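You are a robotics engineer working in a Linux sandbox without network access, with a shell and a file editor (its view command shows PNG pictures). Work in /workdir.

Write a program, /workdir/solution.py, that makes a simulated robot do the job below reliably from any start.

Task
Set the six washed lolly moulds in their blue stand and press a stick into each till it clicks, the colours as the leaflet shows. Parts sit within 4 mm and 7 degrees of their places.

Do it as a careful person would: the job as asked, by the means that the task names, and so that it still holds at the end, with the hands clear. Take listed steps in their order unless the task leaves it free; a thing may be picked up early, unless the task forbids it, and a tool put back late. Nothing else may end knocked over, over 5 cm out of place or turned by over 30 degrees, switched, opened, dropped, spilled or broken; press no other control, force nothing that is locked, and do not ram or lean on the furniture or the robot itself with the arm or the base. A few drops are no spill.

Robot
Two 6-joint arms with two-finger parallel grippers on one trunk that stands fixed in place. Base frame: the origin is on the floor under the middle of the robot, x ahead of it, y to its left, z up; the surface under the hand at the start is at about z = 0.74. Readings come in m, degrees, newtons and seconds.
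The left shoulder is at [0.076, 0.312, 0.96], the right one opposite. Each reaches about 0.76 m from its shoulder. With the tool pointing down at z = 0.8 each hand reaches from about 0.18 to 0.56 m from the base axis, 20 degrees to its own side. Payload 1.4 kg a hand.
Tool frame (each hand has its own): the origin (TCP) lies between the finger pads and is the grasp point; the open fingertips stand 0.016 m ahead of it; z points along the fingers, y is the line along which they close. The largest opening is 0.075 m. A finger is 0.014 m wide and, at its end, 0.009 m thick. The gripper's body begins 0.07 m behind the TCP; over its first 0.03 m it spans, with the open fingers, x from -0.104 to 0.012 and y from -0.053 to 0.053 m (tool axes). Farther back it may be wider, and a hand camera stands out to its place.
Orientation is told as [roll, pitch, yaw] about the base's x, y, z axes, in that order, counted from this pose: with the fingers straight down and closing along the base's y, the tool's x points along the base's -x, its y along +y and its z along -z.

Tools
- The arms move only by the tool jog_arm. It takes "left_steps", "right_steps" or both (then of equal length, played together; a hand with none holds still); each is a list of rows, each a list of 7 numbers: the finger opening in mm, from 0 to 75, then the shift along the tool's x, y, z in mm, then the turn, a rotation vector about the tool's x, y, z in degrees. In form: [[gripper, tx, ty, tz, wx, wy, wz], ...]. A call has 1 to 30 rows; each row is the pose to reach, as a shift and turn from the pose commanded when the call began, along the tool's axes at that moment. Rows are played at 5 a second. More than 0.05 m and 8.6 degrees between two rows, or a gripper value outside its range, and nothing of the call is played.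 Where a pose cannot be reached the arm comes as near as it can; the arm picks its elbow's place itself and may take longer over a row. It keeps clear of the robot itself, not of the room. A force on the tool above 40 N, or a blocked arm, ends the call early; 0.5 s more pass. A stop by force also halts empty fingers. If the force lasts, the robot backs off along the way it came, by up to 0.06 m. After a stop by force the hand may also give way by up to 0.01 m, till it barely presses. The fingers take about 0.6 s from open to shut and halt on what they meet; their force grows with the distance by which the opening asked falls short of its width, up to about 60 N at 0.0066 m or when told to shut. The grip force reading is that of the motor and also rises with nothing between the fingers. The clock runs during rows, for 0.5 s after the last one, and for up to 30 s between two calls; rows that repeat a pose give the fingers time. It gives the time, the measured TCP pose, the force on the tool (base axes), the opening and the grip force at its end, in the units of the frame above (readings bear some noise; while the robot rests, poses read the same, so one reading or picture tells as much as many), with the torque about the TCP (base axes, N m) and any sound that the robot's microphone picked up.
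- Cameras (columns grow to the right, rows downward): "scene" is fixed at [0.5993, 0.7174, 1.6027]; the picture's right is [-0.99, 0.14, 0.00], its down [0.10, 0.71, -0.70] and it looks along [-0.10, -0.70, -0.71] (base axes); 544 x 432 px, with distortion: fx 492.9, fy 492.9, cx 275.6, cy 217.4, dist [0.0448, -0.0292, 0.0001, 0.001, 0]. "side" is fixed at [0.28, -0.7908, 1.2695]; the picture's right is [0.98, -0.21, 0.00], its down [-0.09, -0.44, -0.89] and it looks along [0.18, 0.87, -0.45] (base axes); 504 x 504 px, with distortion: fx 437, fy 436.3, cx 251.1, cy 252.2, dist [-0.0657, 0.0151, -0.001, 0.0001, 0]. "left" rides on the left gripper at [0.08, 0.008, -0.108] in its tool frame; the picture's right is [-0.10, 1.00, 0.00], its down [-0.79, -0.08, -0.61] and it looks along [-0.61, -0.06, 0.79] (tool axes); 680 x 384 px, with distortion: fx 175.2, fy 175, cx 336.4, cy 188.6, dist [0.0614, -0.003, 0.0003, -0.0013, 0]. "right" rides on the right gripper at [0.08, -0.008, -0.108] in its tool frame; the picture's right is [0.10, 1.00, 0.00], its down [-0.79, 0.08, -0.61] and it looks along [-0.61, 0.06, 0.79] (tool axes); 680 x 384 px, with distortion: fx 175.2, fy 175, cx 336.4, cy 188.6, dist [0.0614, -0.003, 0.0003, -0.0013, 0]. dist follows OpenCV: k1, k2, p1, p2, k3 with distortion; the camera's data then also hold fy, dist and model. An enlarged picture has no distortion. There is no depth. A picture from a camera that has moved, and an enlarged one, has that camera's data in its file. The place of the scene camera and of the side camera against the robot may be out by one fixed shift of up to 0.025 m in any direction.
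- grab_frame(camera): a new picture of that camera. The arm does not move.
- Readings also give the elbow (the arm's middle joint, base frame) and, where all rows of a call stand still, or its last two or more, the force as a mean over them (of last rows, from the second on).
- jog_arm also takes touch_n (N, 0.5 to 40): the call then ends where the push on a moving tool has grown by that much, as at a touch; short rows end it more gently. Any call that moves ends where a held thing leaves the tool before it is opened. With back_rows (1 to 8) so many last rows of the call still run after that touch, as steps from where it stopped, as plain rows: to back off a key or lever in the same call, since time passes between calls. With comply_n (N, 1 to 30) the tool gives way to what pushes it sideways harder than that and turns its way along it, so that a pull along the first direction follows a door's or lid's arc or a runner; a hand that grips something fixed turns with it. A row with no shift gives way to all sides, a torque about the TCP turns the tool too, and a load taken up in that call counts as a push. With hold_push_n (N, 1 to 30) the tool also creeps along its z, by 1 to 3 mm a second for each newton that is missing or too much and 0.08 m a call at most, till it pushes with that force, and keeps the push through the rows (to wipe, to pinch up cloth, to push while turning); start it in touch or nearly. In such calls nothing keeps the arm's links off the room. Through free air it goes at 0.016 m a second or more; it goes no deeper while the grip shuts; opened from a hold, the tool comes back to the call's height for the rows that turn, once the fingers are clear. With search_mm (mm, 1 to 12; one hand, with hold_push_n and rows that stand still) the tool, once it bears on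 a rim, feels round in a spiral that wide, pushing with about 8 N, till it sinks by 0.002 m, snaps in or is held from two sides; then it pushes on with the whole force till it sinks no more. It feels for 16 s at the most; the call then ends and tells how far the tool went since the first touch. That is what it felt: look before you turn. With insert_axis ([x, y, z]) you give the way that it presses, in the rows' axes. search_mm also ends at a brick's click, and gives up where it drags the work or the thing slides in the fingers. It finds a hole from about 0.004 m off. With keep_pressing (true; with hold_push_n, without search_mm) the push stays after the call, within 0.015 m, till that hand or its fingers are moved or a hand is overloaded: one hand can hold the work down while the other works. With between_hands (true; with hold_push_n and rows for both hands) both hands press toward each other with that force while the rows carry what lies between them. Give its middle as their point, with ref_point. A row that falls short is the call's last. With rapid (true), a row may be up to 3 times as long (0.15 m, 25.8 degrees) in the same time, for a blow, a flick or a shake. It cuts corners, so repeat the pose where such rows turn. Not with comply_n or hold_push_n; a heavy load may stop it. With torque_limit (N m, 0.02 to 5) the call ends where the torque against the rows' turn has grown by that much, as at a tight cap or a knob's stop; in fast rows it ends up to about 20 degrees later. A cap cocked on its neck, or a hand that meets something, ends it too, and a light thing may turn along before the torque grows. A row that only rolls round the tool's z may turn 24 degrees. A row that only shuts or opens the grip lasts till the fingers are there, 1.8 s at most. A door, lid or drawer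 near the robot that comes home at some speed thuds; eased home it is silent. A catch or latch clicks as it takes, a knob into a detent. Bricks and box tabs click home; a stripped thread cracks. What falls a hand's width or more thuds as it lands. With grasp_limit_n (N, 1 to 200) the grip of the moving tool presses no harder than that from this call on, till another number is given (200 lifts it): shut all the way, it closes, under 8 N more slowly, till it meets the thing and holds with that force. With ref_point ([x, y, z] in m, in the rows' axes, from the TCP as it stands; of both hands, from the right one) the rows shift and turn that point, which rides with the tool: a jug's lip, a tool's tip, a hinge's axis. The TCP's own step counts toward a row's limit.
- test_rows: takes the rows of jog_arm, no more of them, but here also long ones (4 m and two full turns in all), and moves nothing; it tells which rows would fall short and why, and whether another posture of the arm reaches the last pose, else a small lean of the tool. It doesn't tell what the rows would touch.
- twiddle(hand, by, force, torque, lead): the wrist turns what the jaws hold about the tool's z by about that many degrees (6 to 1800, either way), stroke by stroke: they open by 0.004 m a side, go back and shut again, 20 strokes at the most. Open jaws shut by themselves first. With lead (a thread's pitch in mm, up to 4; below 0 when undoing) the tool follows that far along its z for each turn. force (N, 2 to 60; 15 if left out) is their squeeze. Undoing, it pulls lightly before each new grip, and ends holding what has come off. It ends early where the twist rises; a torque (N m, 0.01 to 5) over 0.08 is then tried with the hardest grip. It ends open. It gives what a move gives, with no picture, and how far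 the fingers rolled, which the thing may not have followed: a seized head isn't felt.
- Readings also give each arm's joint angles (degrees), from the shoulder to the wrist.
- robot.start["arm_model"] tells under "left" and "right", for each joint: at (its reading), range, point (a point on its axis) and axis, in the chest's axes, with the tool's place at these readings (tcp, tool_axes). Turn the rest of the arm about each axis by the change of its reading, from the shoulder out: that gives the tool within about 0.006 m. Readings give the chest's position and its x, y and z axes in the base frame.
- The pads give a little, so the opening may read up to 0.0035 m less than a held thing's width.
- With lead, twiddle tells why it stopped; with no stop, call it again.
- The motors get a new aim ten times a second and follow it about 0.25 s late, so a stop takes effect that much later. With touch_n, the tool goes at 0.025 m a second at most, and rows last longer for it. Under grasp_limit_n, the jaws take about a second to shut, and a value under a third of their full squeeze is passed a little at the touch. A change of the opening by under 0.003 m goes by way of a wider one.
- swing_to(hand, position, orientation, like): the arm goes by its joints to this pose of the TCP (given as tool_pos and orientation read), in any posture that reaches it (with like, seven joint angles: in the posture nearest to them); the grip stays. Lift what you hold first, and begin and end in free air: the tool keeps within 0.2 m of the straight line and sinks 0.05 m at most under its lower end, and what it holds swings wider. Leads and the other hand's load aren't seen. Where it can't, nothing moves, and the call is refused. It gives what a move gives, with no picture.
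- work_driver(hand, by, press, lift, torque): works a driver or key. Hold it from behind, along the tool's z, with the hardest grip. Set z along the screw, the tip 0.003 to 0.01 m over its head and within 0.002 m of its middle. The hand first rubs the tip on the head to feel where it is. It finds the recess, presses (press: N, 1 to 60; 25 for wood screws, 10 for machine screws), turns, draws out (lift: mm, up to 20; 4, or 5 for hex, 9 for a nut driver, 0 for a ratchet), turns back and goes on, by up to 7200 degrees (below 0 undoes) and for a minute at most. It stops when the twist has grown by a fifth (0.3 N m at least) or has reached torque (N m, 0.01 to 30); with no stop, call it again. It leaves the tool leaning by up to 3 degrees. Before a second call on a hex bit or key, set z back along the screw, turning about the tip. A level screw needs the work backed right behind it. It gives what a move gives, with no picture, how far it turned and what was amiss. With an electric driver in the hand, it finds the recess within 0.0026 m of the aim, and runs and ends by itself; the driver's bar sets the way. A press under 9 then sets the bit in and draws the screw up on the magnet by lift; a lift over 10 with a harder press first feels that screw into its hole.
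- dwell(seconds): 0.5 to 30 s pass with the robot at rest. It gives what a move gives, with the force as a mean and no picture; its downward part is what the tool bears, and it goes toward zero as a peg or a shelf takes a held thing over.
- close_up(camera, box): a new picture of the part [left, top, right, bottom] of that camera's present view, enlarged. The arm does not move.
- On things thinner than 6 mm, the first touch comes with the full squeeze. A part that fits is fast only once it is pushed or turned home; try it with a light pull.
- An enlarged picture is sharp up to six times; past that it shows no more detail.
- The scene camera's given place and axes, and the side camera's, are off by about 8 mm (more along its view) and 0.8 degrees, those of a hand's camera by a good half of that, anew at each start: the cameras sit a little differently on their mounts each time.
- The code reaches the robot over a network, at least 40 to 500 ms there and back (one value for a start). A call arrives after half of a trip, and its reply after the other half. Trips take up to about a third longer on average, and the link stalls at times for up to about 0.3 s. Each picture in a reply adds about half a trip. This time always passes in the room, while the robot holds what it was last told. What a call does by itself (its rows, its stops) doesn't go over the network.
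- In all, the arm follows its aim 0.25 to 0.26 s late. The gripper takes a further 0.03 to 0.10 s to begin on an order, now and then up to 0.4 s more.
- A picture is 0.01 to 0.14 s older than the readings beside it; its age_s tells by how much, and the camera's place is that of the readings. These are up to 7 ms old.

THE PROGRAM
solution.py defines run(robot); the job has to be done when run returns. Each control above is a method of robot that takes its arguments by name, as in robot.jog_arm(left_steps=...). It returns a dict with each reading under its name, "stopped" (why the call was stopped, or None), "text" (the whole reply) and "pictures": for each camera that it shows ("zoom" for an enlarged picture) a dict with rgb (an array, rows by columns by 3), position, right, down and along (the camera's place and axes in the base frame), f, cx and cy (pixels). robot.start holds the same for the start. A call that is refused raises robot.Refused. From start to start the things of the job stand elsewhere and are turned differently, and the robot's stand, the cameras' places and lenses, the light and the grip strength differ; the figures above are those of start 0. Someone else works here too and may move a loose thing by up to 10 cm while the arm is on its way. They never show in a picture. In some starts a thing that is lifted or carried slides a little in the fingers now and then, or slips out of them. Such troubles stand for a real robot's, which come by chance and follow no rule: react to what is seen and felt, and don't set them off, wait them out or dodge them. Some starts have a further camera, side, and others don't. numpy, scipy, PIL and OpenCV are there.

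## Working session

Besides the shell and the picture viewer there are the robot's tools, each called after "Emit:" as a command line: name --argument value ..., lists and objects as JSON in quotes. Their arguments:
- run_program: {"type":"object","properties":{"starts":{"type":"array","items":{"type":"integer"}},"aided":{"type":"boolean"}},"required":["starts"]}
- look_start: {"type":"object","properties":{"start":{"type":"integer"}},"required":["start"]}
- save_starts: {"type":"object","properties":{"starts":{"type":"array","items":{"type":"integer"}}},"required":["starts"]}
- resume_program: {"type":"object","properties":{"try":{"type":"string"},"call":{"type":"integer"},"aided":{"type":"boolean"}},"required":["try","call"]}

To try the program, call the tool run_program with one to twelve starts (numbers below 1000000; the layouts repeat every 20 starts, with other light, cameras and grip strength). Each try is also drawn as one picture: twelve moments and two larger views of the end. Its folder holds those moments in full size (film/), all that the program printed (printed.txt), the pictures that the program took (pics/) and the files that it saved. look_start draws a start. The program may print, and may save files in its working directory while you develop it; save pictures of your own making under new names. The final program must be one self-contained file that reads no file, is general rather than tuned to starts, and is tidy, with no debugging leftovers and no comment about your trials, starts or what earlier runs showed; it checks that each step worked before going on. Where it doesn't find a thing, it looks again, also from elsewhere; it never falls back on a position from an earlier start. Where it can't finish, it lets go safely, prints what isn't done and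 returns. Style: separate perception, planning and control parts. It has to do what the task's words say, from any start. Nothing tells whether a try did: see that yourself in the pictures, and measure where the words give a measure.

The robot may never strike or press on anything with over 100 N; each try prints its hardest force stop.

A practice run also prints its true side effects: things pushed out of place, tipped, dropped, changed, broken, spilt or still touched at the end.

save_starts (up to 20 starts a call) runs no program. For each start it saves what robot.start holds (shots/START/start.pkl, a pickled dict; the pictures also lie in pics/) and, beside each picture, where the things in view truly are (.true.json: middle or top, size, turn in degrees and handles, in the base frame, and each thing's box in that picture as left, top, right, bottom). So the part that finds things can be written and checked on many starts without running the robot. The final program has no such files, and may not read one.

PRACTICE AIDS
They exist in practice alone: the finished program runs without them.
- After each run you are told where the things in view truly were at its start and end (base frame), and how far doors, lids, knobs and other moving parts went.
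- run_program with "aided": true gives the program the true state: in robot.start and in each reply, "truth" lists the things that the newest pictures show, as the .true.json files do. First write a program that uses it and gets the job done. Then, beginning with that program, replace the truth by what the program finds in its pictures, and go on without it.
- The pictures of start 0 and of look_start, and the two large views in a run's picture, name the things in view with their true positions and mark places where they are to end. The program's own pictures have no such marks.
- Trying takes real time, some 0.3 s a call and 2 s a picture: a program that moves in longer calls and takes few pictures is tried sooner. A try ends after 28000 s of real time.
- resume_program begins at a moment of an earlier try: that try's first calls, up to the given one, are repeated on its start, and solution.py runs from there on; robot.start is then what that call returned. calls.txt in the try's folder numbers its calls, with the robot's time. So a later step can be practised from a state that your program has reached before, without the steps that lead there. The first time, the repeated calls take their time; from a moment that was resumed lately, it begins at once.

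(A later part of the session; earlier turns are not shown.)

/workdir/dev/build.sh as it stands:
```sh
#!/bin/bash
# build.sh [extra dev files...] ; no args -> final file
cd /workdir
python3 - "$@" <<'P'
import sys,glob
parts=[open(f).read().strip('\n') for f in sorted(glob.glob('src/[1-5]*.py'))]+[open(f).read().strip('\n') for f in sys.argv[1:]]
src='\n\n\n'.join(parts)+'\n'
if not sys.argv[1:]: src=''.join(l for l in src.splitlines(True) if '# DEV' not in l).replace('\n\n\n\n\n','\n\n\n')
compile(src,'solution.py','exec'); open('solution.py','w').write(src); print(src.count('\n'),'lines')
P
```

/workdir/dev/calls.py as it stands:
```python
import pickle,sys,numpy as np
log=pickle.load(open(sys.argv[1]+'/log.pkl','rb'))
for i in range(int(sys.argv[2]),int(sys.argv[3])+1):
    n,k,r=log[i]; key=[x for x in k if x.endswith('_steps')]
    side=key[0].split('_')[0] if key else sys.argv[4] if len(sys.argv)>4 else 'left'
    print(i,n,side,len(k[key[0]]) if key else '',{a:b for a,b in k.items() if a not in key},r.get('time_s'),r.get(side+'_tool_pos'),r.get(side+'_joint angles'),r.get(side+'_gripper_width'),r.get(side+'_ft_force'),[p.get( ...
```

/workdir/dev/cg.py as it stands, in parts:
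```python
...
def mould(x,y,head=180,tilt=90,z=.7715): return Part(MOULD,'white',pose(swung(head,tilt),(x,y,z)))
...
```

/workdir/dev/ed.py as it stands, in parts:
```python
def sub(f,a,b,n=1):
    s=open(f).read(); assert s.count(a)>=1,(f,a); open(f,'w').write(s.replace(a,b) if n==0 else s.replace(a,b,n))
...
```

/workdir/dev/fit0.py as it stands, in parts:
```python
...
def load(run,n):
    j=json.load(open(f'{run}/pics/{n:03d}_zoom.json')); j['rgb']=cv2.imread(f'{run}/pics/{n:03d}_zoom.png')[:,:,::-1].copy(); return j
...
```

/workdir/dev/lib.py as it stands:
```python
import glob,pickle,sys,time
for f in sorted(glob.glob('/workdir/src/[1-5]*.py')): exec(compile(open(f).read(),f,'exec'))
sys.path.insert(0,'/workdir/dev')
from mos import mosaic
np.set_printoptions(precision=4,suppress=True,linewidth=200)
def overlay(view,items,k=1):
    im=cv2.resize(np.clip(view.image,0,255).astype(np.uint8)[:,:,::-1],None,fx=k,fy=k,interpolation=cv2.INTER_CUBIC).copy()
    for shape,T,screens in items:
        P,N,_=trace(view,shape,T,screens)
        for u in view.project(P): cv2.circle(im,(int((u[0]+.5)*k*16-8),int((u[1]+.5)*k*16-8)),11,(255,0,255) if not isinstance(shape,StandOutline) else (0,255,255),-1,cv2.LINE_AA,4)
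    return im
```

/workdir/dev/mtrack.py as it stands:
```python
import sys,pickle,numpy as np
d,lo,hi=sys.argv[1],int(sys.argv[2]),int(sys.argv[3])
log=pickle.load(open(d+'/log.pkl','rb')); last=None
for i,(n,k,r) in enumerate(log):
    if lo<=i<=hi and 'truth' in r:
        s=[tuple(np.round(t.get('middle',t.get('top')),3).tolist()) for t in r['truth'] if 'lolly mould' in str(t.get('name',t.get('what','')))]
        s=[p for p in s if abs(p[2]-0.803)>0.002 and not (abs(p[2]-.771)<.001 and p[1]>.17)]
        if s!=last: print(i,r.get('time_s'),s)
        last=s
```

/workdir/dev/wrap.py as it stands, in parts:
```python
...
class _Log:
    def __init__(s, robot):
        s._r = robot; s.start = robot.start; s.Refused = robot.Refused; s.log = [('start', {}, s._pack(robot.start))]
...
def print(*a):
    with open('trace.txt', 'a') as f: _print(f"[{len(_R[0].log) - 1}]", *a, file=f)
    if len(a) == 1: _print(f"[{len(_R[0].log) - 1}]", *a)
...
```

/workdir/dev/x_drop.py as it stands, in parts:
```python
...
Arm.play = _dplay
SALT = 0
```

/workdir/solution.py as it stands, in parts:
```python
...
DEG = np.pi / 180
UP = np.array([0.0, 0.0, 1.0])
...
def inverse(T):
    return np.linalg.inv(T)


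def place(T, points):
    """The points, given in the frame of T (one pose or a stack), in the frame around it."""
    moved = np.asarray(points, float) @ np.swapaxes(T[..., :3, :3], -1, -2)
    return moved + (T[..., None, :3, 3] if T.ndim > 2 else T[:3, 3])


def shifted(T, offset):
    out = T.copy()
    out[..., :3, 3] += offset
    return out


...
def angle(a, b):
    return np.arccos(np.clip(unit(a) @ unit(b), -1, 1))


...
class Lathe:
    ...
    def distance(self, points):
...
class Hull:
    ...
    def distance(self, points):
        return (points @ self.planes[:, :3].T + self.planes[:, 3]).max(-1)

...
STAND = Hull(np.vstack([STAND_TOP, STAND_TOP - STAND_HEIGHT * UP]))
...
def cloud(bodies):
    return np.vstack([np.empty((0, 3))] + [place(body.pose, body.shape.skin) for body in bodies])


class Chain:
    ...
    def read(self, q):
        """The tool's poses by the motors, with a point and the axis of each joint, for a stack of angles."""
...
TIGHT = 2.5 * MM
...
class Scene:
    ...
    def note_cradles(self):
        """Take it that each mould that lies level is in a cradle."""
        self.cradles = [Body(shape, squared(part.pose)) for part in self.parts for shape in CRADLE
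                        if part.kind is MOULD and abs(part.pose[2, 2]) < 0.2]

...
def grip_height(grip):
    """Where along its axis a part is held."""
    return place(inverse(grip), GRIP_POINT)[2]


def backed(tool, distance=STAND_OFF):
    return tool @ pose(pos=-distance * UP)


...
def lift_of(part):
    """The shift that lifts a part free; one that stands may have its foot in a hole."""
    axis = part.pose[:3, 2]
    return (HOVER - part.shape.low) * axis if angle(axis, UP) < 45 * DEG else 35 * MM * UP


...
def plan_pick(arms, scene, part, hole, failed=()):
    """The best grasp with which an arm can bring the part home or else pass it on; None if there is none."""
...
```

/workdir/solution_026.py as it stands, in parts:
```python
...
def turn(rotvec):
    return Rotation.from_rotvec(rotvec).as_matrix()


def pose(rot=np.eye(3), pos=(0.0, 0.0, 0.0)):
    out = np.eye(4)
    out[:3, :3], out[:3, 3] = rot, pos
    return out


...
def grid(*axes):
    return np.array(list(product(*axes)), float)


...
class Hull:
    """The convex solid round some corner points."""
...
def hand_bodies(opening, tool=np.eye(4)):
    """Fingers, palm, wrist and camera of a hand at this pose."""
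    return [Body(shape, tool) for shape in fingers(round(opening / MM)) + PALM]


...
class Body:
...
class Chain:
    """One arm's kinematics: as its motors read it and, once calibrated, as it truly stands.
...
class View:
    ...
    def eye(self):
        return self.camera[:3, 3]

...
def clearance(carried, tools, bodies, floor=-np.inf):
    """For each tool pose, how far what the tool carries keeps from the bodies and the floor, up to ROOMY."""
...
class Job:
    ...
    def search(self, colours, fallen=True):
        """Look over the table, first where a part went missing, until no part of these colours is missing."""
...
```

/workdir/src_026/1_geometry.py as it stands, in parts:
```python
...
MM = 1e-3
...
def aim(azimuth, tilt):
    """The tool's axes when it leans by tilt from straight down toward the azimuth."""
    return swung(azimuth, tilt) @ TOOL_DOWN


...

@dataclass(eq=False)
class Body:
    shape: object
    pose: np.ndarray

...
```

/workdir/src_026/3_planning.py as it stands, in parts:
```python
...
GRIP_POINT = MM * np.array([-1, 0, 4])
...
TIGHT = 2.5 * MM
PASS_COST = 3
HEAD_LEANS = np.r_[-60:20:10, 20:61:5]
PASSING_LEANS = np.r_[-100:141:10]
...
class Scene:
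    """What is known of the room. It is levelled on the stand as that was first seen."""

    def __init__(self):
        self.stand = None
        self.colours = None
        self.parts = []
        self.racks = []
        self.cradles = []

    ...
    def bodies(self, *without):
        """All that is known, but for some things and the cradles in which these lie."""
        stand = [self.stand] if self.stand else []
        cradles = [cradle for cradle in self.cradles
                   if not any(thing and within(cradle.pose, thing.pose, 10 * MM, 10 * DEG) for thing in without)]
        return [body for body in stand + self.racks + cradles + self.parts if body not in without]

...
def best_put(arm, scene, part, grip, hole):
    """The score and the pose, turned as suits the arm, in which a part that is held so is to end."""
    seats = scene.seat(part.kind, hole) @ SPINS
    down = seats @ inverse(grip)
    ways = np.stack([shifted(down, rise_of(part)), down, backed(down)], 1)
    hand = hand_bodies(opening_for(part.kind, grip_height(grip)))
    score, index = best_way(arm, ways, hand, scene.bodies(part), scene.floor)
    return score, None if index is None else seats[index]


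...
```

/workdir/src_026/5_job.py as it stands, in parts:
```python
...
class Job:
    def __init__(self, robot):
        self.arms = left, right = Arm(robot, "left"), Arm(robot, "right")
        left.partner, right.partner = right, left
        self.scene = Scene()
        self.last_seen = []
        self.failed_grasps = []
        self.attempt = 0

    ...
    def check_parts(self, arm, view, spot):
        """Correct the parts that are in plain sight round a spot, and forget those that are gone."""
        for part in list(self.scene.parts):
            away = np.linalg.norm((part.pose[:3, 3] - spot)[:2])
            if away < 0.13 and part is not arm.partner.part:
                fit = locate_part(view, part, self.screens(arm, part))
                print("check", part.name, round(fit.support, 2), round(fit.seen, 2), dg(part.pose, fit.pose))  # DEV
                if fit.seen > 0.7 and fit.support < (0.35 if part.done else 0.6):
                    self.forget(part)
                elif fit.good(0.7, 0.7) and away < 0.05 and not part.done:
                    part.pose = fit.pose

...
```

```bash
cd /workdir; cat > dev/body.py <<'P'
import sys,pickle,glob,re,numpy as np
sys.path.insert(0,'/workdir')
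import solution_026 as S
from scipy.spatial.transform import Rotation as R
np.set_printoptions(precision=3,suppress=True,linewidth=200)
bad,good,feet=[],[],[]
for d in sorted(glob.glob('runs/01[467]_start*')+glob.glob('runs/02[58]_start*')):
    try: log=pickle.load(open(d+'/log.pkl','rb'))
    except Exception: continue
    start=log[0][2]; prev=start; feet.append(np.r_[S.Chain(start,'left').points[0],start['chest position']])
    for i,(n,k,r) in enumerate(log[1:],1):
        if n!='jog_arm' or 'text' not in r: continue
        side='left' if 'left_steps' in k else 'right'
        T=S.pose(R.from_euler('xyz',prev[side+'_orientation'],degrees=True).as_matrix()@S.TOOL_DOWN,prev[side+'_tool_pos'])
        rows=np.array(k[side+'_steps']); P=np.array([T@S.pose(S.turn(x[4:]*S.DEG),x[1:4]*S.MM) for x in rows])
        P[:,:3,3]-=np.array(start['chest position'])-(0,0,.96)
        m=re.search(r"row (\d+): the arm would meet the robot's body",r['text'])
        if m: bad.append((d[-12:],i,P[int(m.group(1))-1],P[-1]))
        elif not r['stopped']: good+=[p for p in P if p[0,3]<0.42]
        prev=r
good=np.array(good); print(len(bad),len(good),np.ptp(feet,axis=0),np.mean(feet,0))
pickle.dump((bad,good),open('view/body.pkl','wb'))
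for front in (0.11,0.13,0.15):
  for top in (0.90,0.92):
    box=S.Body(S.Hull(S.grid((-0.05,front),(-0.38,0.38),(0.7,top)),20*S.MM),np.eye(4)); hand=S.hand_bodies(0.048)
    b=S.clearance(hand,np.array([x[2] for x in bad]),[box]); g=S.clearance(hand,good[::3],[box])
    print(front,top,'bad',np.sort(b*1e3).round().astype(int),'good<2.5:',(g<.0025).sum(),'<15:',(g<.0149).sum(),'of',len(g))
P
dev/py dev/body.py
```

```text
18 20070 [0.    0.    0.001 0.    0.    0.001] [ 0.06   0.3    0.919 -0.    -0.     0.96 ]
0.11 0.9 bad [-12 -12 -11 -10 -10  -9  -9  -6  -5  -2   0   2   3  15  15  15  15  15] good<2.5: 3 <15: 7 of 6690
0.11 0.92 bad [-25 -24 -24 -23 -22 -22 -21 -19 -16 -12 -12 -11  -8  15  15  15  15  15] good<2.5: 7 <15: 13 of 6690
0.13 0.9 bad [-27 -26 -25 -24 -24 -23 -21 -19 -18 -17 -15 -12  -9  -1  13  15  15  15] good<2.5: 8 <15: 14 of 6690
0.13 0.92 bad [-40 -39 -38 -38 -37 -36 -34 -33 -32 -28 -27 -24 -23  -1  12  13  15  15] good<2.5: 11 <15: 22 of 6690
0.15 0.9 bad [-30 -28 -26 -26 -26 -25 -25 -25 -24 -23 -22 -21 -20 -16  -7  -5  -2   2] good<2.5: 16 <15: 24 of 6690
0.15 0.92 bad [-41 -38 -38 -38 -38 -37 -37 -34 -32 -32 -29 -25 -24 -21  -7  -5  -2   2] good<2.5: 19 <15: 39 of 6690
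```

```bash
cd /workdir; cat dev/ed.py; PYTHONPATH=dev python3 - <<'P'
from ed import *
sub(pl, '''    def __init__(self):
        self.stand = None
''', '''    def __init__(self, feet):
        self.trunk = Body(Hull(np.vstack([foot + TRUNK for foot in feet]), 40 * MM), np.eye(4))
        self.stand = None
''')
sub(pl, "return [body for body in stand + self.racks + cradles + self.parts if body not in without]",
        "return [body for body in [self.trunk] + stand + self.racks + cradles + self.parts if body not in without]")
sub(g, '''

@dataclass(eq=False)
class Body:''', '''
# The room that the robot's trunk takes up, from the foot of either arm.
TRUNK = MM * grid((-110, 90), (-80, 80), (-220, -20))


@dataclass(eq=False)
class Body:''')
sub(j, "self.scene = Scene()", "self.scene = Scene([arm.chain.points[0] for arm in self.arms])")
sub(j, "if fit.seen > 0.7 and fit.support < (0.35 if part.done else 0.6):",
       "if fit.seen > (0.3 if part.setbacks else 0.7) and fit.support < (0.35 if part.done else 0.6):")
P
diff -r src src_026; head -30 dev/cg.py
```

```text
def sub(f,a,b,n=1):
    s=open(f).read(); assert s.count(a)>=1,(f,a); open(f,'w').write(s.replace(a,b) if n==0 else s.replace(a,b,n))
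def between(f,a,b,new):
    s=open(f).read(); i=s.index(a); j=s.index(b,i+1) if b else len(s); open(f,'w').write(s[:i]+new+s[j:])
g,p,pl,c,j=['/workdir/src/'+x for x in('1_geometry.py','2_perception.py','3_planning.py','4_control.py','5_job.py')]
w='/workdir/dev/wrap.py'
diff -r src/1_geometry.py src_026/1_geometry.py
331,333d330
< # The room that the robot's trunk takes up, from the foot of either arm.
< TRUNK = MM * grid((-110, 90), (-80, 80), (-220, -20))
< 
diff -r src/3_planning.py src_026/3_planning.py
25,26c25
<     def __init__(self, feet):
<         self.trunk = Body(Hull(np.vstack([foot + TRUNK for foot in feet]), 40 * MM), np.eye(4))
---
>     def __init__(self):
42c41
<         return [body for body in [self.trunk] + stand + self.racks + cradles + self.parts if body not in without]
---
>         return [body for body in stand + self.racks + cradles + self.parts if body not in without]
diff -r src/5_job.py src_026/5_job.py
30c30
<         self.scene = Scene([arm.chain.points[0] for arm in self.arms])
---
>         self.scene = Scene()
162c162
<                 if fit.seen > (0.3 if part.setbacks else 0.7) and fit.support < (0.35 if part.done else 0.6):
---
>                 if fit.seen > 0.7 and fit.support < (0.35 if part.done else 0.6):
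exec(open('/workdir/dev/lib.py').read())
log=pickle.load(open('runs/017_start113/log.pkl','rb')); st=dict(log[0][2])
class Rb: pass
st['pictures']={c:dict(p,rgb=cv2.imdecode(p['rgb'],1)) for c,p in st['pictures'].items()}
rb=Rb(); rb.start=st; J=Job(rb); S=J.scene; S.stand=Body(STAND,pose(pos=(.485,-.01,.816)))
def mould(x,y,head=180,tilt=90,z=.7715): return Part(MOULD,'white',pose(swung(head,tilt),(x,y,z)))
S.parts=[mould(x+.0135,y) for x in(.413,.583) for y in(.175,.25,.325)]; print(S.parts[0].pose[:3,2]); all_=list(S.parts)
def show(part,tag):
    t=time.time(); g=plan_pick(J.arms,S,part,2)
    if g is None: print(tag,None); return
    T=part.pose@g.tool; cr=[Body(s,squared(p.pose)) for p in all_ for s in CRADLE if not within(p.pose,part.pose,.01,.17)]
    room=clearance(hand_bodies(g.opening),np.array([backed(T,d) for d in np.linspace(0,.045,10)]),cr).min()
    print(tag,g.arm.side,'h %.0f'%(grip_height(inverse(g.tool))*1000),'lean %.0f'%(angle(T[:3,2],-UP)/DEG),'z %.1f'%(T[2,3]*1000-750),'cradle room %.1f'%(room*1000),'%.1fs'%(time.time()-t))
for with_ in(0,1):
    S.parts=list(all_); S.cradles=[]
    if with_: S.note_cradles()
    for k,p in enumerate(all_): show(p,f'{with_} home{k}')
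    for x,y,h in((.435,.287,171),(.42,.287,180),(.45,.21,160),(.46,.27,120),(.40,.212,185),(.6,.287,175),(.43,.25,90)):
        p=mould(x,y,h,86,.7714); S.parts=[p]; show(p,f'{with_} fallen {x} {y} {h}')
```

```bash
cd /workdir; cat > dev/cb.py <<'P'
exec(open('/workdir/dev/cg.py').read().split("def show")[0])
S.note_cradles(); real=S.trunk; far=Body(real.shape,pose(pos=(-1,0,0)))
def tag(part,hole=2):
    g=plan_pick(J.arms,S,part,hole)
    if g is None: return '   --   '
    T=part.pose@g.tool; room=clearance(hand_bodies(g.opening),np.array([backed(T),T,shifted(T,lift_of(part))]),[real]).min()
    return '%s%+03.0f %2.0f%s'%(g.arm.side[0],grip_height(inverse(g.tool))*1000,angle(T[:3,2],-UP)/DEG,'!' if room<TIGHT else ' ')
for S.trunk in (far,real):
    S.parts=list(all_); print('home',[tag(p) for p in all_])
for x,z in ((.385,.7714),(.36,.7714),(.335,.7714),(.31,.7614)):
  for y in (-.04,.03):
    for S.trunk in (far,real):
        out=[]
        for h in (0,45,90,135,180,225,270,315):
            p=mould(x,y,h,86,z); p.pose=p.pose@pose(pos=(0,0,.0135)); S.parts=[p]
            out.append(tag(p) if STAND.distance(place(inverse(S.stand.pose),cloud([p]))).min()>0 else '   xx   ')
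        print(x,y,'T' if S.trunk is real else '-','|'.join(out))
P
dev/build.sh >/dev/null; time dev/py dev/cb.py; cp solution_026.py solution.py
```

```text
[ 1. -0.  0.]
home ['l-24 20 ', 'l-24 20 ', 'l-24 20 ', 'l-24 20 ', 'l-24 20 ', 'l-24 20 ']
home ['l-24 20 ', 'l-24 20 ', 'l-24 20 ', 'l-24 20 ', 'l-24 20 ', 'l-24 20 ']
0.385 -0.04 -    xx   |   xx   |   --   |   xx   |   xx   |   xx   |   --   |   xx   
0.385 -0.04 T    xx   |   xx   |   --   |   xx   |   xx   |   xx   |   --   |   xx   
0.385 0.03 -    xx   |   xx   |   --   |   xx   |   xx   |   xx   |   --   |   xx   
0.385 0.03 T    xx   |   xx   |   --   |   xx   |   xx   |   xx   |   --   |   xx   
0.36 -0.04 - r+21 46!|l+21 37!|r+21 37 |l-24 24 |r-24 24 |r-24 24 |r+24 38 |r+21 41!
0.36 -0.04 T r-24 26 |l+21 28 |r+21 37 |l-24 24 |r-24 24 |r-24 24 |r+24 38 |r+21 31 
0.36 0.03 - r+21 46!|l+21 41!|r+21 47 |l-24 24 |l-24 24 |r-24 24 |l+21 32 |r+21 26 
0.36 0.03 T l-24 26 |l+21 31 |r+21 47 |l-24 24 |l-24 24 |r-24 24 |l+21 32 |r+21 26 
0.335 -0.04 - l+21 41!|l+21 37!|r+21 41 |l-24 24 |r-24 24 |r-24 24 |r+24 32 |r+21 41!
0.335 -0.04 T r-24  6 |l+21 26 |r+21 41 |l-24 24 |r-24 24 |r-24 24 |r+24 32 |r+21 26 
0.335 0.03 - r+21 41!|l+21 41!|r+21 46 |l-24 24 |l-24 24 |r-24 24 |l+21 37 |r+21 26 
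0.335 0.03 T l-24  6 |l+21 26 |r+21 46 |l-24 24 |l-24 24 |r-24 24 |l+21 37 |r+21 26 
0.31 -0.04 - l+21 41!|l+21 26!|r+21 41 |l-24 24 |r-24 24!|r-24 24 |r+21 28 |r+21 41!
0.31 -0.04 T r-24  4 |r-24  4 |r+21 41 |l-24 24 |r-24 14 |r-24 24 |r+21 28 |l-24  4 
0.31 0.03 - r+21 41!|l+21 41!|r+21 46 |l-24 24 |l-24 24!|r-24 24 |l+25 42 |r+21 26!
0.31 0.03 T l-24  4 |r-24  4 |r+21 46 |l-24 24 |l-24 14 |r-24 24 |l+25 42 |l-24  4 
real	1m23.856s
user	1m23.766s
sys	0m0.060s
```

```bash
cd /workdir; grep -E "found white|DROP|pick white|mould:" runs/028_start105/trace.txt | tail -n +8 | cut -c1-130 | head -30; dev/build.sh dev/x_drop_m.py dev/wrap.py
```

```text
[72] TEST DROP white mould by left at [0.408 0.036 0.886] row 20/23
[72] back right mould: the left arm was stopped: the held thing left the tool (test)
[84] found white mould [ 0.294 -0.051  0.762] [-0.956  0.278 -0.089] False
[87] pick white mould right [ 0.628 -0.183 -0.756  0.27  -0.029  0.74 ]
[88] back right mould: the right arm fell short of its goal
[96] pick white mould left [ 0.078 -0.023 -0.997  0.315 -0.043  0.746]
[122] TEST DROP white mould by right at [0.458 0.074 0.931] row 0/26
[122] back right mould: the right arm was stopped: the held thing left the tool (test)
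[130] found white mould [0.521 0.133 0.771] [0.909 0.405 0.097] False
[132] back right mould: no hand can get at the white mould
[136] pick white mould left [ 0.333  0.015 -0.943  0.561  0.201  0.753]
[171] pick white mould left [ 0.341  0.007 -0.94   0.386  0.267  0.754]
[181] TEST DROP white mould by left at [0.407 0.235 0.793] row 2/22
[181] back middle mould: the left arm was stopped: the held thing left the tool (test)
[185] found white mould [0.436 0.21  0.771] [ 0.985 -0.089  0.146] False
[187] pick white mould left [ 0.305 -0.028 -0.952  0.4    0.231  0.751]
[225] pick white mould left [ 0.344  0.008 -0.939  0.557  0.275  0.754]
[264] pick white mould left [ 0.343  0.008 -0.939  0.383  0.344  0.754]
[299] pick white mould left [ 0.341  0.008 -0.94   0.554  0.351  0.754]
[331] pick white mould left [ 0.2   -0.101 -0.975  0.529  0.166  0.761]
2037 lines
```

Emit:
run_program --starts '[101,102,104,105,108,110]' --aided true

```text
start 101: the program ran to its end; ended at 866 s after 419 calls; force stops 0; side effects: none; picture: runs/029_start101/film.png
truly, at the start (base frame, m): lolly mould middle [0.583, 0.325, 0.771], turned -90.0 degrees; lolly mould middle [0.583, 0.25, 0.771], turned -90.0 degrees; lolly mould middle [0.583, 0.175, 0.771], turned -90.0 degrees; lolly mould middle [0.413, 0.325, 0.771], turned -90.0 degrees; lolly mould middle [0.413, 0.25, 0.771], turned -90.0 degrees; lolly mould middle [0.413, 0.175, 0.771], turned -90.0 degrees; lolly stick middle [0.405, -0.31, 0.802], turned -90.0 degrees; lolly stick middle [0.405, -0.21, 0.802], turned -90.0 degrees; lolly stick middle [0.485, -0.31, 0.802], turned -90.0 degrees; lolly stick middle [0.565, -0.21, 0.802], turned -90.0 degrees; lolly stick middle [0.565, -0.31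, 0.802], turned -90.0 degrees; lolly stick middle [0.485, -0.21, 0.802], turned -90.0 degrees; mould stand middle [0.485, -0.01, 0.783], turned -90.0 degrees; wooden draining board middle [0.505, -0.01, 0.771], turned -90.0 degrees
truly, at the end (base frame, m): lolly mould middle [0.449, 0.056, 0.803], turned -70.0 degrees; lolly mould middle [0.448, -0.076, 0.803], turned 146.0 degrees; lolly mould middle [0.519, -0.012, 0.803], turned 157.0 degrees; lolly mould middle [0.448, -0.011, 0.803], turned 144.0 degrees; lolly mould middle [0.52, 0.056, 0.803], turned -136.0 degrees; lolly mould middle [0.519, -0.079, 0.803], turned 126.0 degrees; lolly stick middle [0.52, 0.056, 0.838], turned -33.0 degrees; lolly stick middle [0.519, -0.012, 0.838], turned -52.0 degrees; lolly stick middle [0.519, -0.079, 0.838], turned -83.0 degrees; lolly stick middle [0.449, 0.056, 0.838], turned -63.0 degrees; lolly stick middle [0.448, -0.011, 0.838], turned -59.0 degrees; lolly stick middle [0.448, -0.076, 0.838], turned -66.0 degrees
[89] TEST DROP white mould by left at [0.414 0.005 0.915] row 20/23
[89] back middle mould: the left arm was stopped: the held thing left the tool (test)
[110] TEST DROP white mould by left at [ 0.518 -0.02   0.99 ] row 21/26
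[110] back middle mould: the left arm was stopped: the held thing left the tool (test)
[236] TEST DROP white mould by left at [0.468 0.05  0.893] row 12/19
[236] front left mould: the left arm was stopped: the held thing left the tool (test)
[419] All six moulds stand with their sticks clicked in.

start 102: the program ran to its end; ended at 948 s after 514 calls; force stops 0; side effects: none; picture: runs/029_start102/film.png
truly, at the start (base frame, m): lolly mould middle [0.583, 0.325, 0.771], turned -90.0 degrees; lolly mould middle [0.583, 0.25, 0.771], turned -90.0 degrees; lolly mould middle [0.583, 0.175, 0.771], turned -90.0 degrees; lolly mould middle [0.413, 0.325, 0.771], turned -90.0 degrees; lolly mould middle [0.413, 0.25, 0.771], turned -90.0 degrees; lolly mould middle [0.413, 0.175, 0.771], turned -90.0 degrees; lolly stick middle [0.405, -0.31, 0.802], turned -90.0 degrees; lolly stick middle [0.405, -0.21, 0.802], turned -90.0 degrees; lolly stick middle [0.485, -0.31, 0.802], turned -90.0 degrees; lolly stick middle [0.565, -0.21, 0.802], turned -90.0 degrees; lolly stick middle [0.565, -0.31, 0.802], turned -90.0 degrees; lolly stick middle [0.485, -0.21, 0.802], turned -90.0 degrees; mould stand middle [0.485, -0.01, 0.783], turned -90.0 degrees; wooden draining board middle [0.505, -0.01, 0.771], turned -90.0 degrees
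truly, at the end (base frame, m): lolly mould middle [0.45, 0.056, 0.803], turned 150.0 degrees; lolly mould middle [0.45, -0.077, 0.803], turned -66.0 degrees; lolly mould middle [0.522, -0.011, 0.803], turned -157.0 degrees; lolly mould middle [0.448, -0.01, 0.803], turned 127.0 degrees; lolly mould middle [0.522, 0.057, 0.803], turned 105.0 degrees; lolly mould middle [0.521, -0.077, 0.803], turned -66.0 degrees; lolly stick middle [0.522, 0.057, 0.838], turned -36.0 degrees; lolly stick middle [0.522, -0.011, 0.838], turned -101.0 degrees; lolly stick middle [0.521, -0.077, 0.838], turned -43.0 degrees; lolly stick middle [0.45, 0.056, 0.838], turned -74.0 degrees; lolly stick middle [0.448, -0.01, 0.838], turned -59.0 degrees; lolly stick middle [0.45, -0.077, 0.838], turned -66.0 degrees
[88] TEST DROP white mould by right at [ 0.425 -0.014  0.937] row 0/15
[88] back right mould: the right arm was stopped: the held thing left the tool (test)
[100] back right mould: the white mould is not where it was expected
[142] back middle mould: the fingers did not close on the white mould
[196] TEST DROP white mould by left at [0.425 0.232 0.807] row 1/22
[196] back left mould: the left arm was stopped: the held thing left the tool (test)
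[265] TEST DROP white mould by right at [ 0.422 -0.022  0.936] row 2/14
[265] front right mould: the right arm was stopped: the held thing left the tool (test)
[277] front right mould: the white mould is not where it was expected
[514] All six moulds stand with their sticks clicked in.

start 104: the program ran to its end; ended at 864 s after 459 calls; force stops 0; side effects: none; picture: runs/029_start104/film.png
truly, at the start (base frame, m): lolly mould middle [0.583, 0.325, 0.771], turned -90.0 degrees; lolly mould middle [0.583, 0.25, 0.771], turned -90.0 degrees; lolly mould middle [0.583, 0.175, 0.771], turned -90.0 degrees; lolly mould middle [0.413, 0.325, 0.771], turned -90.0 degrees; lolly mould middle [0.413, 0.25, 0.771], turned -90.0 degrees; lolly mould middle [0.413, 0.175, 0.771], turned -90.0 degrees; lolly stick middle [0.405, -0.31, 0.802], turned -90.0 degrees; lolly stick middle [0.405, -0.21, 0.802], turned -90.0 degrees; lolly stick middle [0.485, -0.31, 0.802], turned -90.0 degrees; lolly stick middle [0.565, -0.21, 0.802], turned -90.0 degrees; lolly stick middle [0.565, -0.31, 0.802], turned -90.0 degrees; lolly stick middle [0.485, -0.21, 0.802], turned -90.0 degrees
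truly, at the end (base frame, m): lolly mould middle [0.449, 0.059, 0.803], turned 141.0 degrees; lolly mould middle [0.45, -0.076, 0.803], turned 128.0 degrees; lolly mould middle [0.521, -0.011, 0.803], turned 104.0 degrees; lolly mould middle [0.449, -0.01, 0.803], turned 132.0 degrees; lolly mould middle [0.521, 0.056, 0.803], turned 146.0 degrees; lolly mould middle [0.52, -0.077, 0.803], turned 166.0 degrees; lolly stick middle [0.521, 0.056, 0.838], turned -60.0 degrees; lolly stick middle [0.521, -0.011, 0.838], turned -68.0 degrees; lolly stick middle [0.52, -0.077, 0.838], turned -78.0 degrees; lolly stick middle [0.449, 0.059, 0.838], turned -56.0 degrees; lolly stick middle [0.449, -0.01, 0.838], turned -76.0 degrees; lolly stick middle [0.45, -0.076, 0.838], turned -50.0 degrees
[56] TEST DROP white mould by left at [0.416 0.147 0.856] row 2/20
[56] back right mould: the left arm was stopped: the held thing left the tool (test)
[117] TEST DROP white mould by left at [0.585 0.14  0.872] row 3/23
[117] back middle mould: the left arm was stopped: the held thing left the tool (test)
[151] TEST DROP white mould by right at [ 0.52  -0.024  0.946] row 15/16
[151] back middle mould: the right arm was stopped: the held thing left the tool (test)
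[459] All six moulds stand with their sticks clicked in.

start 105: the program ran to its end; ended at 2383 s after 706 calls; force stops 0; side effects: lolly mould5 on the floor; picture: runs/029_start105/film.png
truly, at the start (base frame, m): lolly mould middle [0.583, 0.325, 0.771], turned -90.0 degrees; lolly mould middle [0.583, 0.25, 0.771], turned -90.0 degrees; lolly mould middle [0.583, 0.175, 0.771], turned -90.0 degrees; lolly mould middle [0.413, 0.325, 0.771], turned -90.0 degrees; lolly mould middle [0.413, 0.25, 0.771], turned -90.0 degrees; lolly mould middle [0.413, 0.175, 0.771], turned -90.0 degrees; lolly stick middle [0.405, -0.31, 0.802], turned -90.0 degrees; lolly stick middle [0.405, -0.21, 0.802], turned -90.0 degrees; lolly stick middle [0.485, -0.31, 0.802], turned -90.0 degrees; lolly stick middle [0.565, -0.21, 0.802], turned -90.0 degrees; lolly stick middle [0.565, -0.31, 0.802], turned -90.0 degrees; lolly stick middle [0.485, -0.21, 0.802], turned -90.0 degrees
truly, at the end (base frame, m): lolly mould middle [0.448, -0.01, 0.803], turned 127.0 degrees; lolly mould middle [0.522, 0.058, 0.803], turned 127.0 degrees; lolly mould middle [0.52, -0.078, 0.803], turned -16.0 degrees; lolly mould middle [0.448, -0.076, 0.803], turned 143.0 degrees; lolly mould middle [0.521, -0.011, 0.803], turned 121.0 degrees; lolly mould middle [0.369, -0.825, 0.019], turned -29.0 degrees; lolly stick middle [0.522, 0.058, 0.838], turned -78.0 degrees; lolly stick middle [0.521, -0.011, 0.838], turned -101.0 degrees; lolly stick middle [0.52, -0.078, 0.838], turned -73.0 degrees; lolly stick middle [0.565, -0.21, 0.802], turned -90.0 degrees; lolly stick middle [0.448, -0.01, 0.838], turned -71.0 degrees; lolly stick middle [0.448, -0.076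, 0.838], turned -46.0 degrees
[72] TEST DROP white mould by left at [0.407 0.036 0.888] row 20/23
[72] back right mould: the left arm was stopped: the held thing left the tool (test)
[120] TEST DROP white mould by left at [0.45  0.043 0.877] row 15/21
[120] back right mould: the left arm was stopped: the held thing left the tool (test)
[174] back right mould: the right arm was stopped: stopped in row 6 (right hand): the force on the tool changed by as much as was asked; the commanded pose now lies on the row's line, as far along as the tool got
[180] back right mould: the right arm was stopped: stopped in row 6 (right hand): the force on the tool changed by as much as was asked; the commanded pose now lies on the row's line, as far along as the tool got
[186] back right mould: the right arm was stopped: stopped in row 5 (right hand): the force on the tool changed by as much as was asked; the commanded pose now lies on the row's line, as far along as the tool got
[188] TEST DROP white mould by right at [ 0.51  -0.002  0.897] row 6/28
[188] back right mould: the right arm was stopped: the held thing left the tool (test)
[426] front left mould: no loose white mould was found
[459] front left mould: no loose white mould was found
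[492] front left mould: no loose white mould was found
[636] front left mould: no loose white mould was found
[669] front left mould: no loose white mould was found
[702] front left mould: no loose white mould was found
[706] Not done: front left mould, front left stick

start 108: the program ran to its end; ended at 1075 s after 548 calls; force stops 0; side effects: none; picture: runs/029_start108/film.png
truly, at the start (base frame, m): lolly mould middle [0.583, 0.325, 0.771], turned -90.0 degrees; lolly mould middle [0.583, 0.25, 0.771], turned -90.0 degrees; lolly mould middle [0.583, 0.175, 0.771], turned -90.0 degrees; lolly mould middle [0.413, 0.325, 0.771], turned -90.0 degrees; lolly mould middle [0.413, 0.25, 0.771], turned -90.0 degrees; lolly mould middle [0.413, 0.175, 0.771], turned -90.0 degrees; lolly stick middle [0.405, -0.31, 0.802], turned -90.0 degrees; lolly stick middle [0.405, -0.21, 0.802], turned -90.0 degrees; lolly stick middle [0.485, -0.31, 0.802], turned -90.0 degrees; lolly stick middle [0.565, -0.21, 0.802], turned -90.0 degrees; lolly stick middle [0.565, -0.31, 0.802], turned -90.0 degrees; lolly stick middle [0.485, -0.21, 0.802], turned -90.0 degrees
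truly, at the end (base frame, m): lolly mould middle [0.451, 0.056, 0.803], turned -133.0 degrees; lolly mould middle [0.451, -0.077, 0.803], turned 144.0 degrees; lolly mould middle [0.523, -0.011, 0.803], turned 71.0 degrees; lolly mould middle [0.448, -0.008, 0.803], turned -154.0 degrees; lolly mould middle [0.523, 0.058, 0.803], turned -138.0 degrees; lolly mould middle [0.523, -0.078, 0.803], turned 135.0 degrees; lolly stick middle [0.523, 0.058, 0.838], turned -37.0 degrees; lolly stick middle [0.523, -0.011, 0.838], turned -103.0 degrees; lolly stick middle [0.523, -0.078, 0.838], turned -52.0 degrees; lolly stick middle [0.451, 0.056, 0.838], turned -54.0 degrees; lolly stick middle [0.448, -0.008, 0.838], turned -54.0 degrees; lolly stick middle [0.451, -0.077, 0.838], turned -83.0 degrees
[123] TEST DROP white mould by right at [ 0.42  -0.003  0.922] row 1/18
[123] back middle mould: the right arm was stopped: the held thing left the tool (test)
[146] TEST DROP white mould by right at [ 0.443 -0.028  0.865] row 6/25
[146] back middle mould: the right arm was stopped: the held thing left the tool (test)
[162] TEST DROP white mould by right at [ 0.466 -0.02   0.9  ] row 14/21
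[162] back middle mould: the right arm was stopped: stopped in row 8 (right hand): the held thing left the tool; the commanded pose is now the measured one
[507] front middle stick: the pink stick did not click
[548] All six moulds stand with their sticks clicked in.

start 110: the program ran to its end; ended at 990 s after 521 calls; force stops 0; side effects: none; picture: runs/029_start110/film.png
truly, at the start (base frame, m): lolly mould middle [0.583, 0.325, 0.771], turned -90.0 degrees; lolly mould middle [0.583, 0.25, 0.771], turned -90.0 degrees; lolly mould middle [0.583, 0.175, 0.771], turned -90.0 degrees; lolly mould middle [0.413, 0.325, 0.771], turned -90.0 degrees; lolly mould middle [0.413, 0.25, 0.771], turned -90.0 degrees; lolly mould middle [0.413, 0.175, 0.771], turned -90.0 degrees; lolly stick middle [0.405, -0.31, 0.802], turned -90.0 degrees; lolly stick middle [0.405, -0.21, 0.802], turned -90.0 degrees; lolly stick middle [0.485, -0.31, 0.802], turned -90.0 degrees; lolly stick middle [0.565, -0.21, 0.802], turned -90.0 degrees; lolly stick middle [0.565, -0.31, 0.802], turned -90.0 degrees; lolly stick middle [0.485, -0.21, 0.802], turned -90.0 degrees; mould stand middle [0.485, -0.01, 0.783], turned -90.0 degrees; wooden draining board middle [0.505, -0.01, 0.771], turned -90.0 degrees
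truly, at the end (base frame, m): lolly mould middle [0.451, 0.058, 0.803], turned 140.0 degrees; lolly mould middle [0.45, -0.076, 0.803], turned 127.0 degrees; lolly mould middle [0.522, -0.011, 0.803], turned 127.0 degrees; lolly mould middle [0.45, -0.012, 0.803], turned 134.0 degrees; lolly mould middle [0.52, 0.056, 0.803], turned 134.0 degrees; lolly mould middle [0.52, -0.079, 0.803], turned 165.0 degrees; lolly stick middle [0.52, 0.056, 0.838], turned -35.0 degrees; lolly stick middle [0.522, -0.011, 0.838], turned -89.0 degrees; lolly stick middle [0.52, -0.079, 0.838], turned -78.0 degrees; lolly stick middle [0.451, 0.058, 0.838], turned -68.0 degrees; lolly stick middle [0.45, -0.012, 0.838], turned -74.0 degrees; lolly stick middle [0.45, -0.076, 0.838], turned -45.0 degrees
[58] TEST DROP white mould by left at [0.422 0.058 0.883] row 10/20
[58] back right mould: the left arm was stopped: the held thing left the tool (test)
[70] back right mould: the white mould is not where it was expected
[90] TEST DROP white mould by left at [0.425 0.029 0.88 ] row 5/22
[90] back right mould: the left arm was stopped: the held thing left the tool (test)
[102] back right mould: the white mould is not where it was expected
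[122] TEST DROP white mould by right at [ 0.512 -0.045  0.932] row 9/20
[122] back right mould: the right arm was stopped: the held thing left the tool (test)
[142] back right mould: the fingers did not close on the white mould
[152] back right mould: the white mould is not where it was expected
[521] All six moulds stand with their sticks clicked in.
```

```bash
cd /workdir; cp solution_026.py solution.py; sed -i "s/t.get('middle',t.get('top'))/t['centre']/" dev/mtrack.py; grep -E "found white|DROP|pick white" runs/029_start105/trace.txt | tail -n +7 | cut -c1-130 | head -10; python3 dev/mtrack.py runs/029_start105 72 200 | head -14 | cut -c1-150; grep -E "^\[(17[0-9]|18[0-6])\]" runs/029_start105/trace.txt | cut -c1-110 | head -14; echo;  grep -E "^\[(49[5-9]|50[0-9]|51[0-5])\]" runs/029_start108/trace.txt | cut -c1-130 | head -24; dev/py dev/show.py runs/029_start105 172 178
```

```text
[62] pick white mould left [ 0.342  0.011 -0.94   0.39   0.193  0.754]
[72] TEST DROP white mould by left at [0.407 0.036 0.888] row 20/23
[109] pick white mould left [ 0.344  0.009 -0.939  0.559  0.199  0.753]
[120] TEST DROP white mould by left at [0.45  0.043 0.877] row 15/21
[124] found white mould [ 0.478 -0.015  0.838] [-0.125 -0.979  0.159] False
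[157] pick white mould right [ 0.095  0.771 -0.63   0.472 -0.018  0.822]
[188] TEST DROP white mould by right at [ 0.51  -0.002  0.897] row 6/28
[192] found white mould [ 0.546 -0.041  0.836] [ 0.589 -0.745  0.312] False
[230] pick white mould right [ 0.116  0.519 -0.847  0.553 -0.038  0.83 ]
[254] pick white mould left [ 0.344  0.008 -0.939  0.387  0.268  0.754]
72 139.7 [(0.352, -0.596, 0.025)]
73 140.5 [(0.318, -0.667, 0.019)]
74 145.1 [(0.369, -0.825, 0.019)]
116 353.1 [(0.583, 0.174, 0.774), (0.369, -0.825, 0.019)]
117 353.9 [(0.584, 0.174, 0.774), (0.369, -0.825, 0.019)]
118 354.8 [(0.584, 0.174, 0.775), (0.369, -0.825, 0.019)]
119 356.0 [(0.583, 0.174, 0.805), (0.369, -0.825, 0.019)]
120 362.4 [(0.48, -0.001, 0.835), (0.369, -0.825, 0.019)]
163 582.1 [(0.481, -0.001, 0.835), (0.369, -0.825, 0.019)]
167 586.3 [(0.481, -0.001, 0.867), (0.369, -0.825, 0.019)]
168 591.6 [(0.52, -0.075, 0.901), (0.369, -0.825, 0.019)]
170 593.7 [(0.525, -0.076, 0.896), (0.369, -0.825, 0.019)]
172 595.5 [(0.527, -0.076, 0.9), (0.369, -0.825, 0.019)]
173 599.7 [(0.545, -0.075, 0.861), (0.369, -0.825, 0.019)]
[171] held white mould 0.97 0.56 [-2.9  0.7 -1.2 -0.6  0.9  0. ]
[171] stand 1.4 0.9 0.29
[171] stand 0.9 0.29 [ 0.4  0.7  0.9  0.1 -0.1  0.1]
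[173] reply right stopped in row 6 (right hand): the force on the tool changed by as much as was asked; the co
[174] back right mould: the right arm was stopped: stopped in row 6 (right hand): the force on the tool change
[177] held white mould 1.0 0.55 [-2.8  1.1 -0.8 -0.7  0.4  0. ]
[177] stand 1.2 0.89 0.31
[177] stand 0.89 0.31 [ 0.1  0.5  0.8  0.2 -0.1  0.1]
[179] reply right stopped in row 6 (right hand): the force on the tool changed by as much as was asked; the co
[180] back right mould: the right arm was stopped: stopped in row 6 (right hand): the force on the tool change
[183] held white mould 1.0 0.54 [-2.9  1.2 -0.6 -0.5  0.5  0. ]
[183] stand 0.7 0.83 0.23
[183] stand 0.83 0.23 [ 0.   0.5  0.2  0.1 -0.1  0.1]
[185] reply right stopped in row 5 (right hand): the force on the tool changed by as much as was asked; the co

[496] held pink stick 0.93 0.68 [ 0.5  0.2 -0.  -0.1  0.1 -0. ]
[496] stand 2.3 0.86 0.54
[496] mould 0.95 0.96 [ 3.8 -0.2 -0.2  0.3 -0.3  0. ]
[500] press 0 [ 1.8  0.3  5.5  0.1 -0.8 -0.1] [ 0.4 -0.5  8.4]
[501] press 2 [ 3.6 -0.4  3.9  0.  -1.  -0.1] [-5.6 -4.6 16.6]
[502] press 4 [ 2.3  0.8  2.4  0.3 -1.3  0.2] [-3.7 -2.9 24.2]
[503] press 6 [ 3.  -0.6 -3.2  0.1 -0.6  0. ] [-7.9 -4.  27.2]
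[504] press 8 [ 1.2  0.6 -5.4  0.  -0.2  0.1] [-6.6 -4.6 28. ]
[506] pull 1.0 0.43859649122807015 0.7402597402597403
[507] front middle stick: the pink stick did not click
[510] held pink stick 0.9 0.67 [ 0.7  0.   0.4 -0.2  0.   0. ]
[510] stand 1.5 0.98 0.45
[510] mould 1.0 0.96 [ 1.   0.7 -0.6  0.6 -0.2  0. ]Traceback (most recent call last):
  File "/workdir/dev/show.py", line 36, in <module>
    elif x.lstrip('-').isdigit(): i=int(x); ims.append(R.image(i if i>0 else list(R.views)[i],'--refit' in a))
                                                       ~~~~~~~^^^^^^^^^^^^^^^^^^^^^^^^^^^^^^^^^^^^^^^^^^^^^^^
  File "/workdir/dev/show.py", line 22, in image
    if i not in s.views: im=s.pic(i)['rgb'][:,:,::-1].copy(); label=''
                            ~~~~~^^^
  File "/workdir/dev/show.py", line 15, in pic
    p=list(s.log[i][2]['pictures'].values())[0]; return dict(p,rgb=cv2.imdecode(p['rgb'],1))
      ~~~~~~~~~~~~~~~~~~~~~~~~~~~~~~~~~~~~~~^^^
IndexError: list index out of range
```

View /workdir/view/a.png

```text
The path /workdir/view/a.png does not exist. Please provide a valid path.
```

```bash
cd /workdir; python3 dev/calls.py runs/029_start105 167 180 | cut -c1-175; python3 - <<'P'
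import pickle
log=pickle.load(open('runs/029_start105/log.pkl','rb'))
for i in range(167,181):
    r=log[i][2]
    for t in r.get('truth',[]):
        if t['name']=='lolly mould' and t['centre'][2]>0.82: print(i,t['centre'],t.get('tilt'),t['yaw'])
P
grep -E "^\[(16[7-9]|17[01])\]" runs/029_start105/trace.txt | cut -c1-110; dev/py dev/show.py runs/029_start105 169 171
```

```text
167 jog_arm right 3 {} 586.3 [0.4758, -0.0336, 0.8736] [22.8, 32.0, 0.0, 97.8, 16.0, 49.2, -47.4] 0.0334 [0.9, -0.5, -2.4] [] 
168 jog_arm right 23 {} 591.6 [0.5202, -0.0726, 0.9409] [39.7, 48.1, 0.0, 55.6, 70.3, 119.3, -103.2] 0.0334 [-5.2, -4.8, -0.8] [] 
169 close_up left  {'camera': 'right', 'box': [179, 78, 498, 258]} None None None None None [0.13] 
170 jog_arm right 3 {} 593.7 [0.5215, -0.0726, 0.9366] [40.4, 44.6, 0.0, 64.9, 60.7, 122.9, -103.1] 0.0334 [6.3, 6.0, 1.3] [] 
171 close_up left  {'camera': 'right', 'box': [183, 85, 505, 267]} None None None None None [0.118] 
172 jog_arm right 1 {} 595.5 [0.5223, -0.0726, 0.9403] [40.5, 43.7, 0.0, 66.2, 59.0, 123.7, -103.1] 0.0334 [7.7, 6.7, 0.4] [] 
173 jog_arm right 6 {'touch_n': 20} 599.7 [0.5358, -0.0728, 0.8984] [41.2, 46.7, 0.0, 76.2, 40.7, 131.8, -102.8] 0.0334 [-1.3, 2.1, 3.3] [] stopped in row 6 (right hand): the 
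174 jog_arm right 4 {} 601.2 [0.5195, -0.0719, 0.9322] [40.4, 43.8, 0.0, 66.9, 59.0, 121.7, -103.0] 0.0334 [-4.7, -5.8, -1.5] [] 
175 jog_arm right 1 {'grasp_limit_n': 200} 602.1 [0.5196, -0.072, 0.9332] [40.4, 43.8, 0.0, 66.6, 59.2, 121.7, -103.0] 0.0334 [-4.0, -3.1, -2.3] [] 
176 jog_arm right 3 {} 603.3 [0.5183, -0.0717, 0.9349] [40.7, 43.4, 0.0, 67.2, 58.8, 122.4, -102.6] 0.0334 [1.0, -0.2, -2.1] [] 
177 close_up left  {'camera': 'right', 'box': [182, 81, 508, 265]} None None None None None [0.102] 
178 jog_arm right 1 {} 605.1 [0.5213, -0.0733, 0.9395] [40.5, 43.1, 0.0, 67.4, 58.1, 123.2, -102.9] 0.0334 [-4.0, -2.1, -1.8] [] 
179 jog_arm right 6 {'touch_n': 20} 609.4 [0.5348, -0.0728, 0.8979] [41.3, 46.4, 0.0, 76.9, 40.0, 131.6, -102.7] 0.0334 [-2.9, -0.6, 2.3] [] stopped in row 6 (right hand): the
180 jog_arm right 4 {} 610.9 [0.5186, -0.0712, 0.9317] [40.4, 43.5, 0.0, 67.4, 58.4, 121.4, -102.9] 0.0334 [-4.6, -4.5, -2.3] [] 
167 [0.481, -0.001, 0.867] 82 -35.0
168 [0.52, -0.075, 0.901] 1 -25.0
169 [0.52, -0.075, 0.901] 1 -25.0
170 [0.525, -0.076, 0.896] 5 -25.0
171 [0.525, -0.076, 0.896] 5 -25.0
172 [0.527, -0.076, 0.9] 6 -25.0
173 [0.545, -0.075, 0.861] 15 -26.0
174 [0.521, -0.072, 0.893] 4 -25.0
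175 [0.521, -0.072, 0.894] 5 -25.0
176 [0.521, -0.074, 0.895] 5 -25.0
177 [0.521, -0.074, 0.895] 5 -25.0
178 [0.524, -0.074, 0.9] 6 -25.0
179 [0.543, -0.075, 0.86] 14 -26.0
180 [0.519, -0.071, 0.892] 5 -25.0
[169] held white mould 0.97 0.55 [-3.2  1.2 -0.8 -0.4  5.9  0.3]
[169] stand 0.6 0.93 0.36
[169] stand 0.93 0.36 [0.3 0.4 0.2 0.1 0.  0.1]
[171] held white mould 0.97 0.56 [-2.9  0.7 -1.2 -0.6  0.9  0. ]
[171] stand 1.4 0.9 0.29
[171] stand 0.9 0.29 [ 0.4  0.7  0.9  0.1 -0.1  0.1]
```

View /workdir/view/a.png

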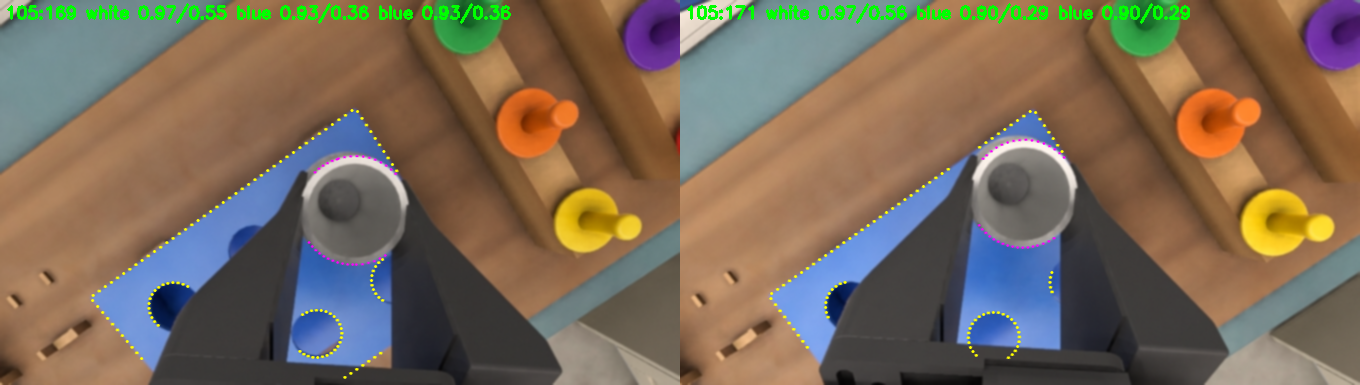

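```bash
cd /workdir; PYTHONPATH=dev python3 - <<'P'
from ed import *
sub(pl, '''    """The score and the pose, turned as suits the arm, in which a part that is held so is to end."""
''', '''    """The score and the pose, turned as suits the arm, in which a part that is held so is to end.
    The hand's camera has to see the part from the side to tell how it leans."""
    if angle(arm.mount[:3, 3] - grip[:3, 3], grip[:3, 2]) < SIDE_VIEW:
        return -np.inf, None
''')
sub(pl, "PASS_COST = 3\n", "SIDE_VIEW = 18 * DEG\nPASS_COST = 3\n")
P
cat > dev/cv.py <<'P'
exec(open('/workdir/dev/cg.py').read().split("def show")[0])
S.note_cradles(); arm=J.arms[1]
for lean in HEAD_LEANS:
    grip=inverse(pose(aim(0,lean),21*MM*UP)@pose(pos=-GRIP_POINT))
    print(lean,round(angle(arm.mount[:3,3]-grip[:3,3],grip[:3,2])/DEG),np.round(best_put(arm,S,all_[0],grip,2)[0],1),end=' | ')
print()
P
dev/build.sh > /dev/null; dev/py dev/cv.py; sed -e "s/^_DROP_P = .*/_DROP_P = {'mould': 0.018, 'stick': 0.012}/" -e "s/^_DROP_MAX = .*/_DROP_MAX = {'mould': 2, 'stick': 1}/" -e "s/^SALT = 0/SALT = 23/" dev/x_drop.py > dev/x_drop_m.py; dev/build.sh dev/x_drop_m.py dev/wrap.py
```

```text
[ 1. -0.  0.]
-60 21 -inf | -50 13 -inf | -40 4 -inf | -30 6 -inf | -20 14 -inf | -10 23 -inf | 0 31 -inf | 10 40 -inf | 20 49 1.3 | 25 54 1.3 | 30 58 1.3 | 35 63 1.3 | 40 68 1.3 | 45 72 1.3 | 50 77 1.3 | 55 82 1.4 | 60 87 1.4 | 
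2041 lines
```

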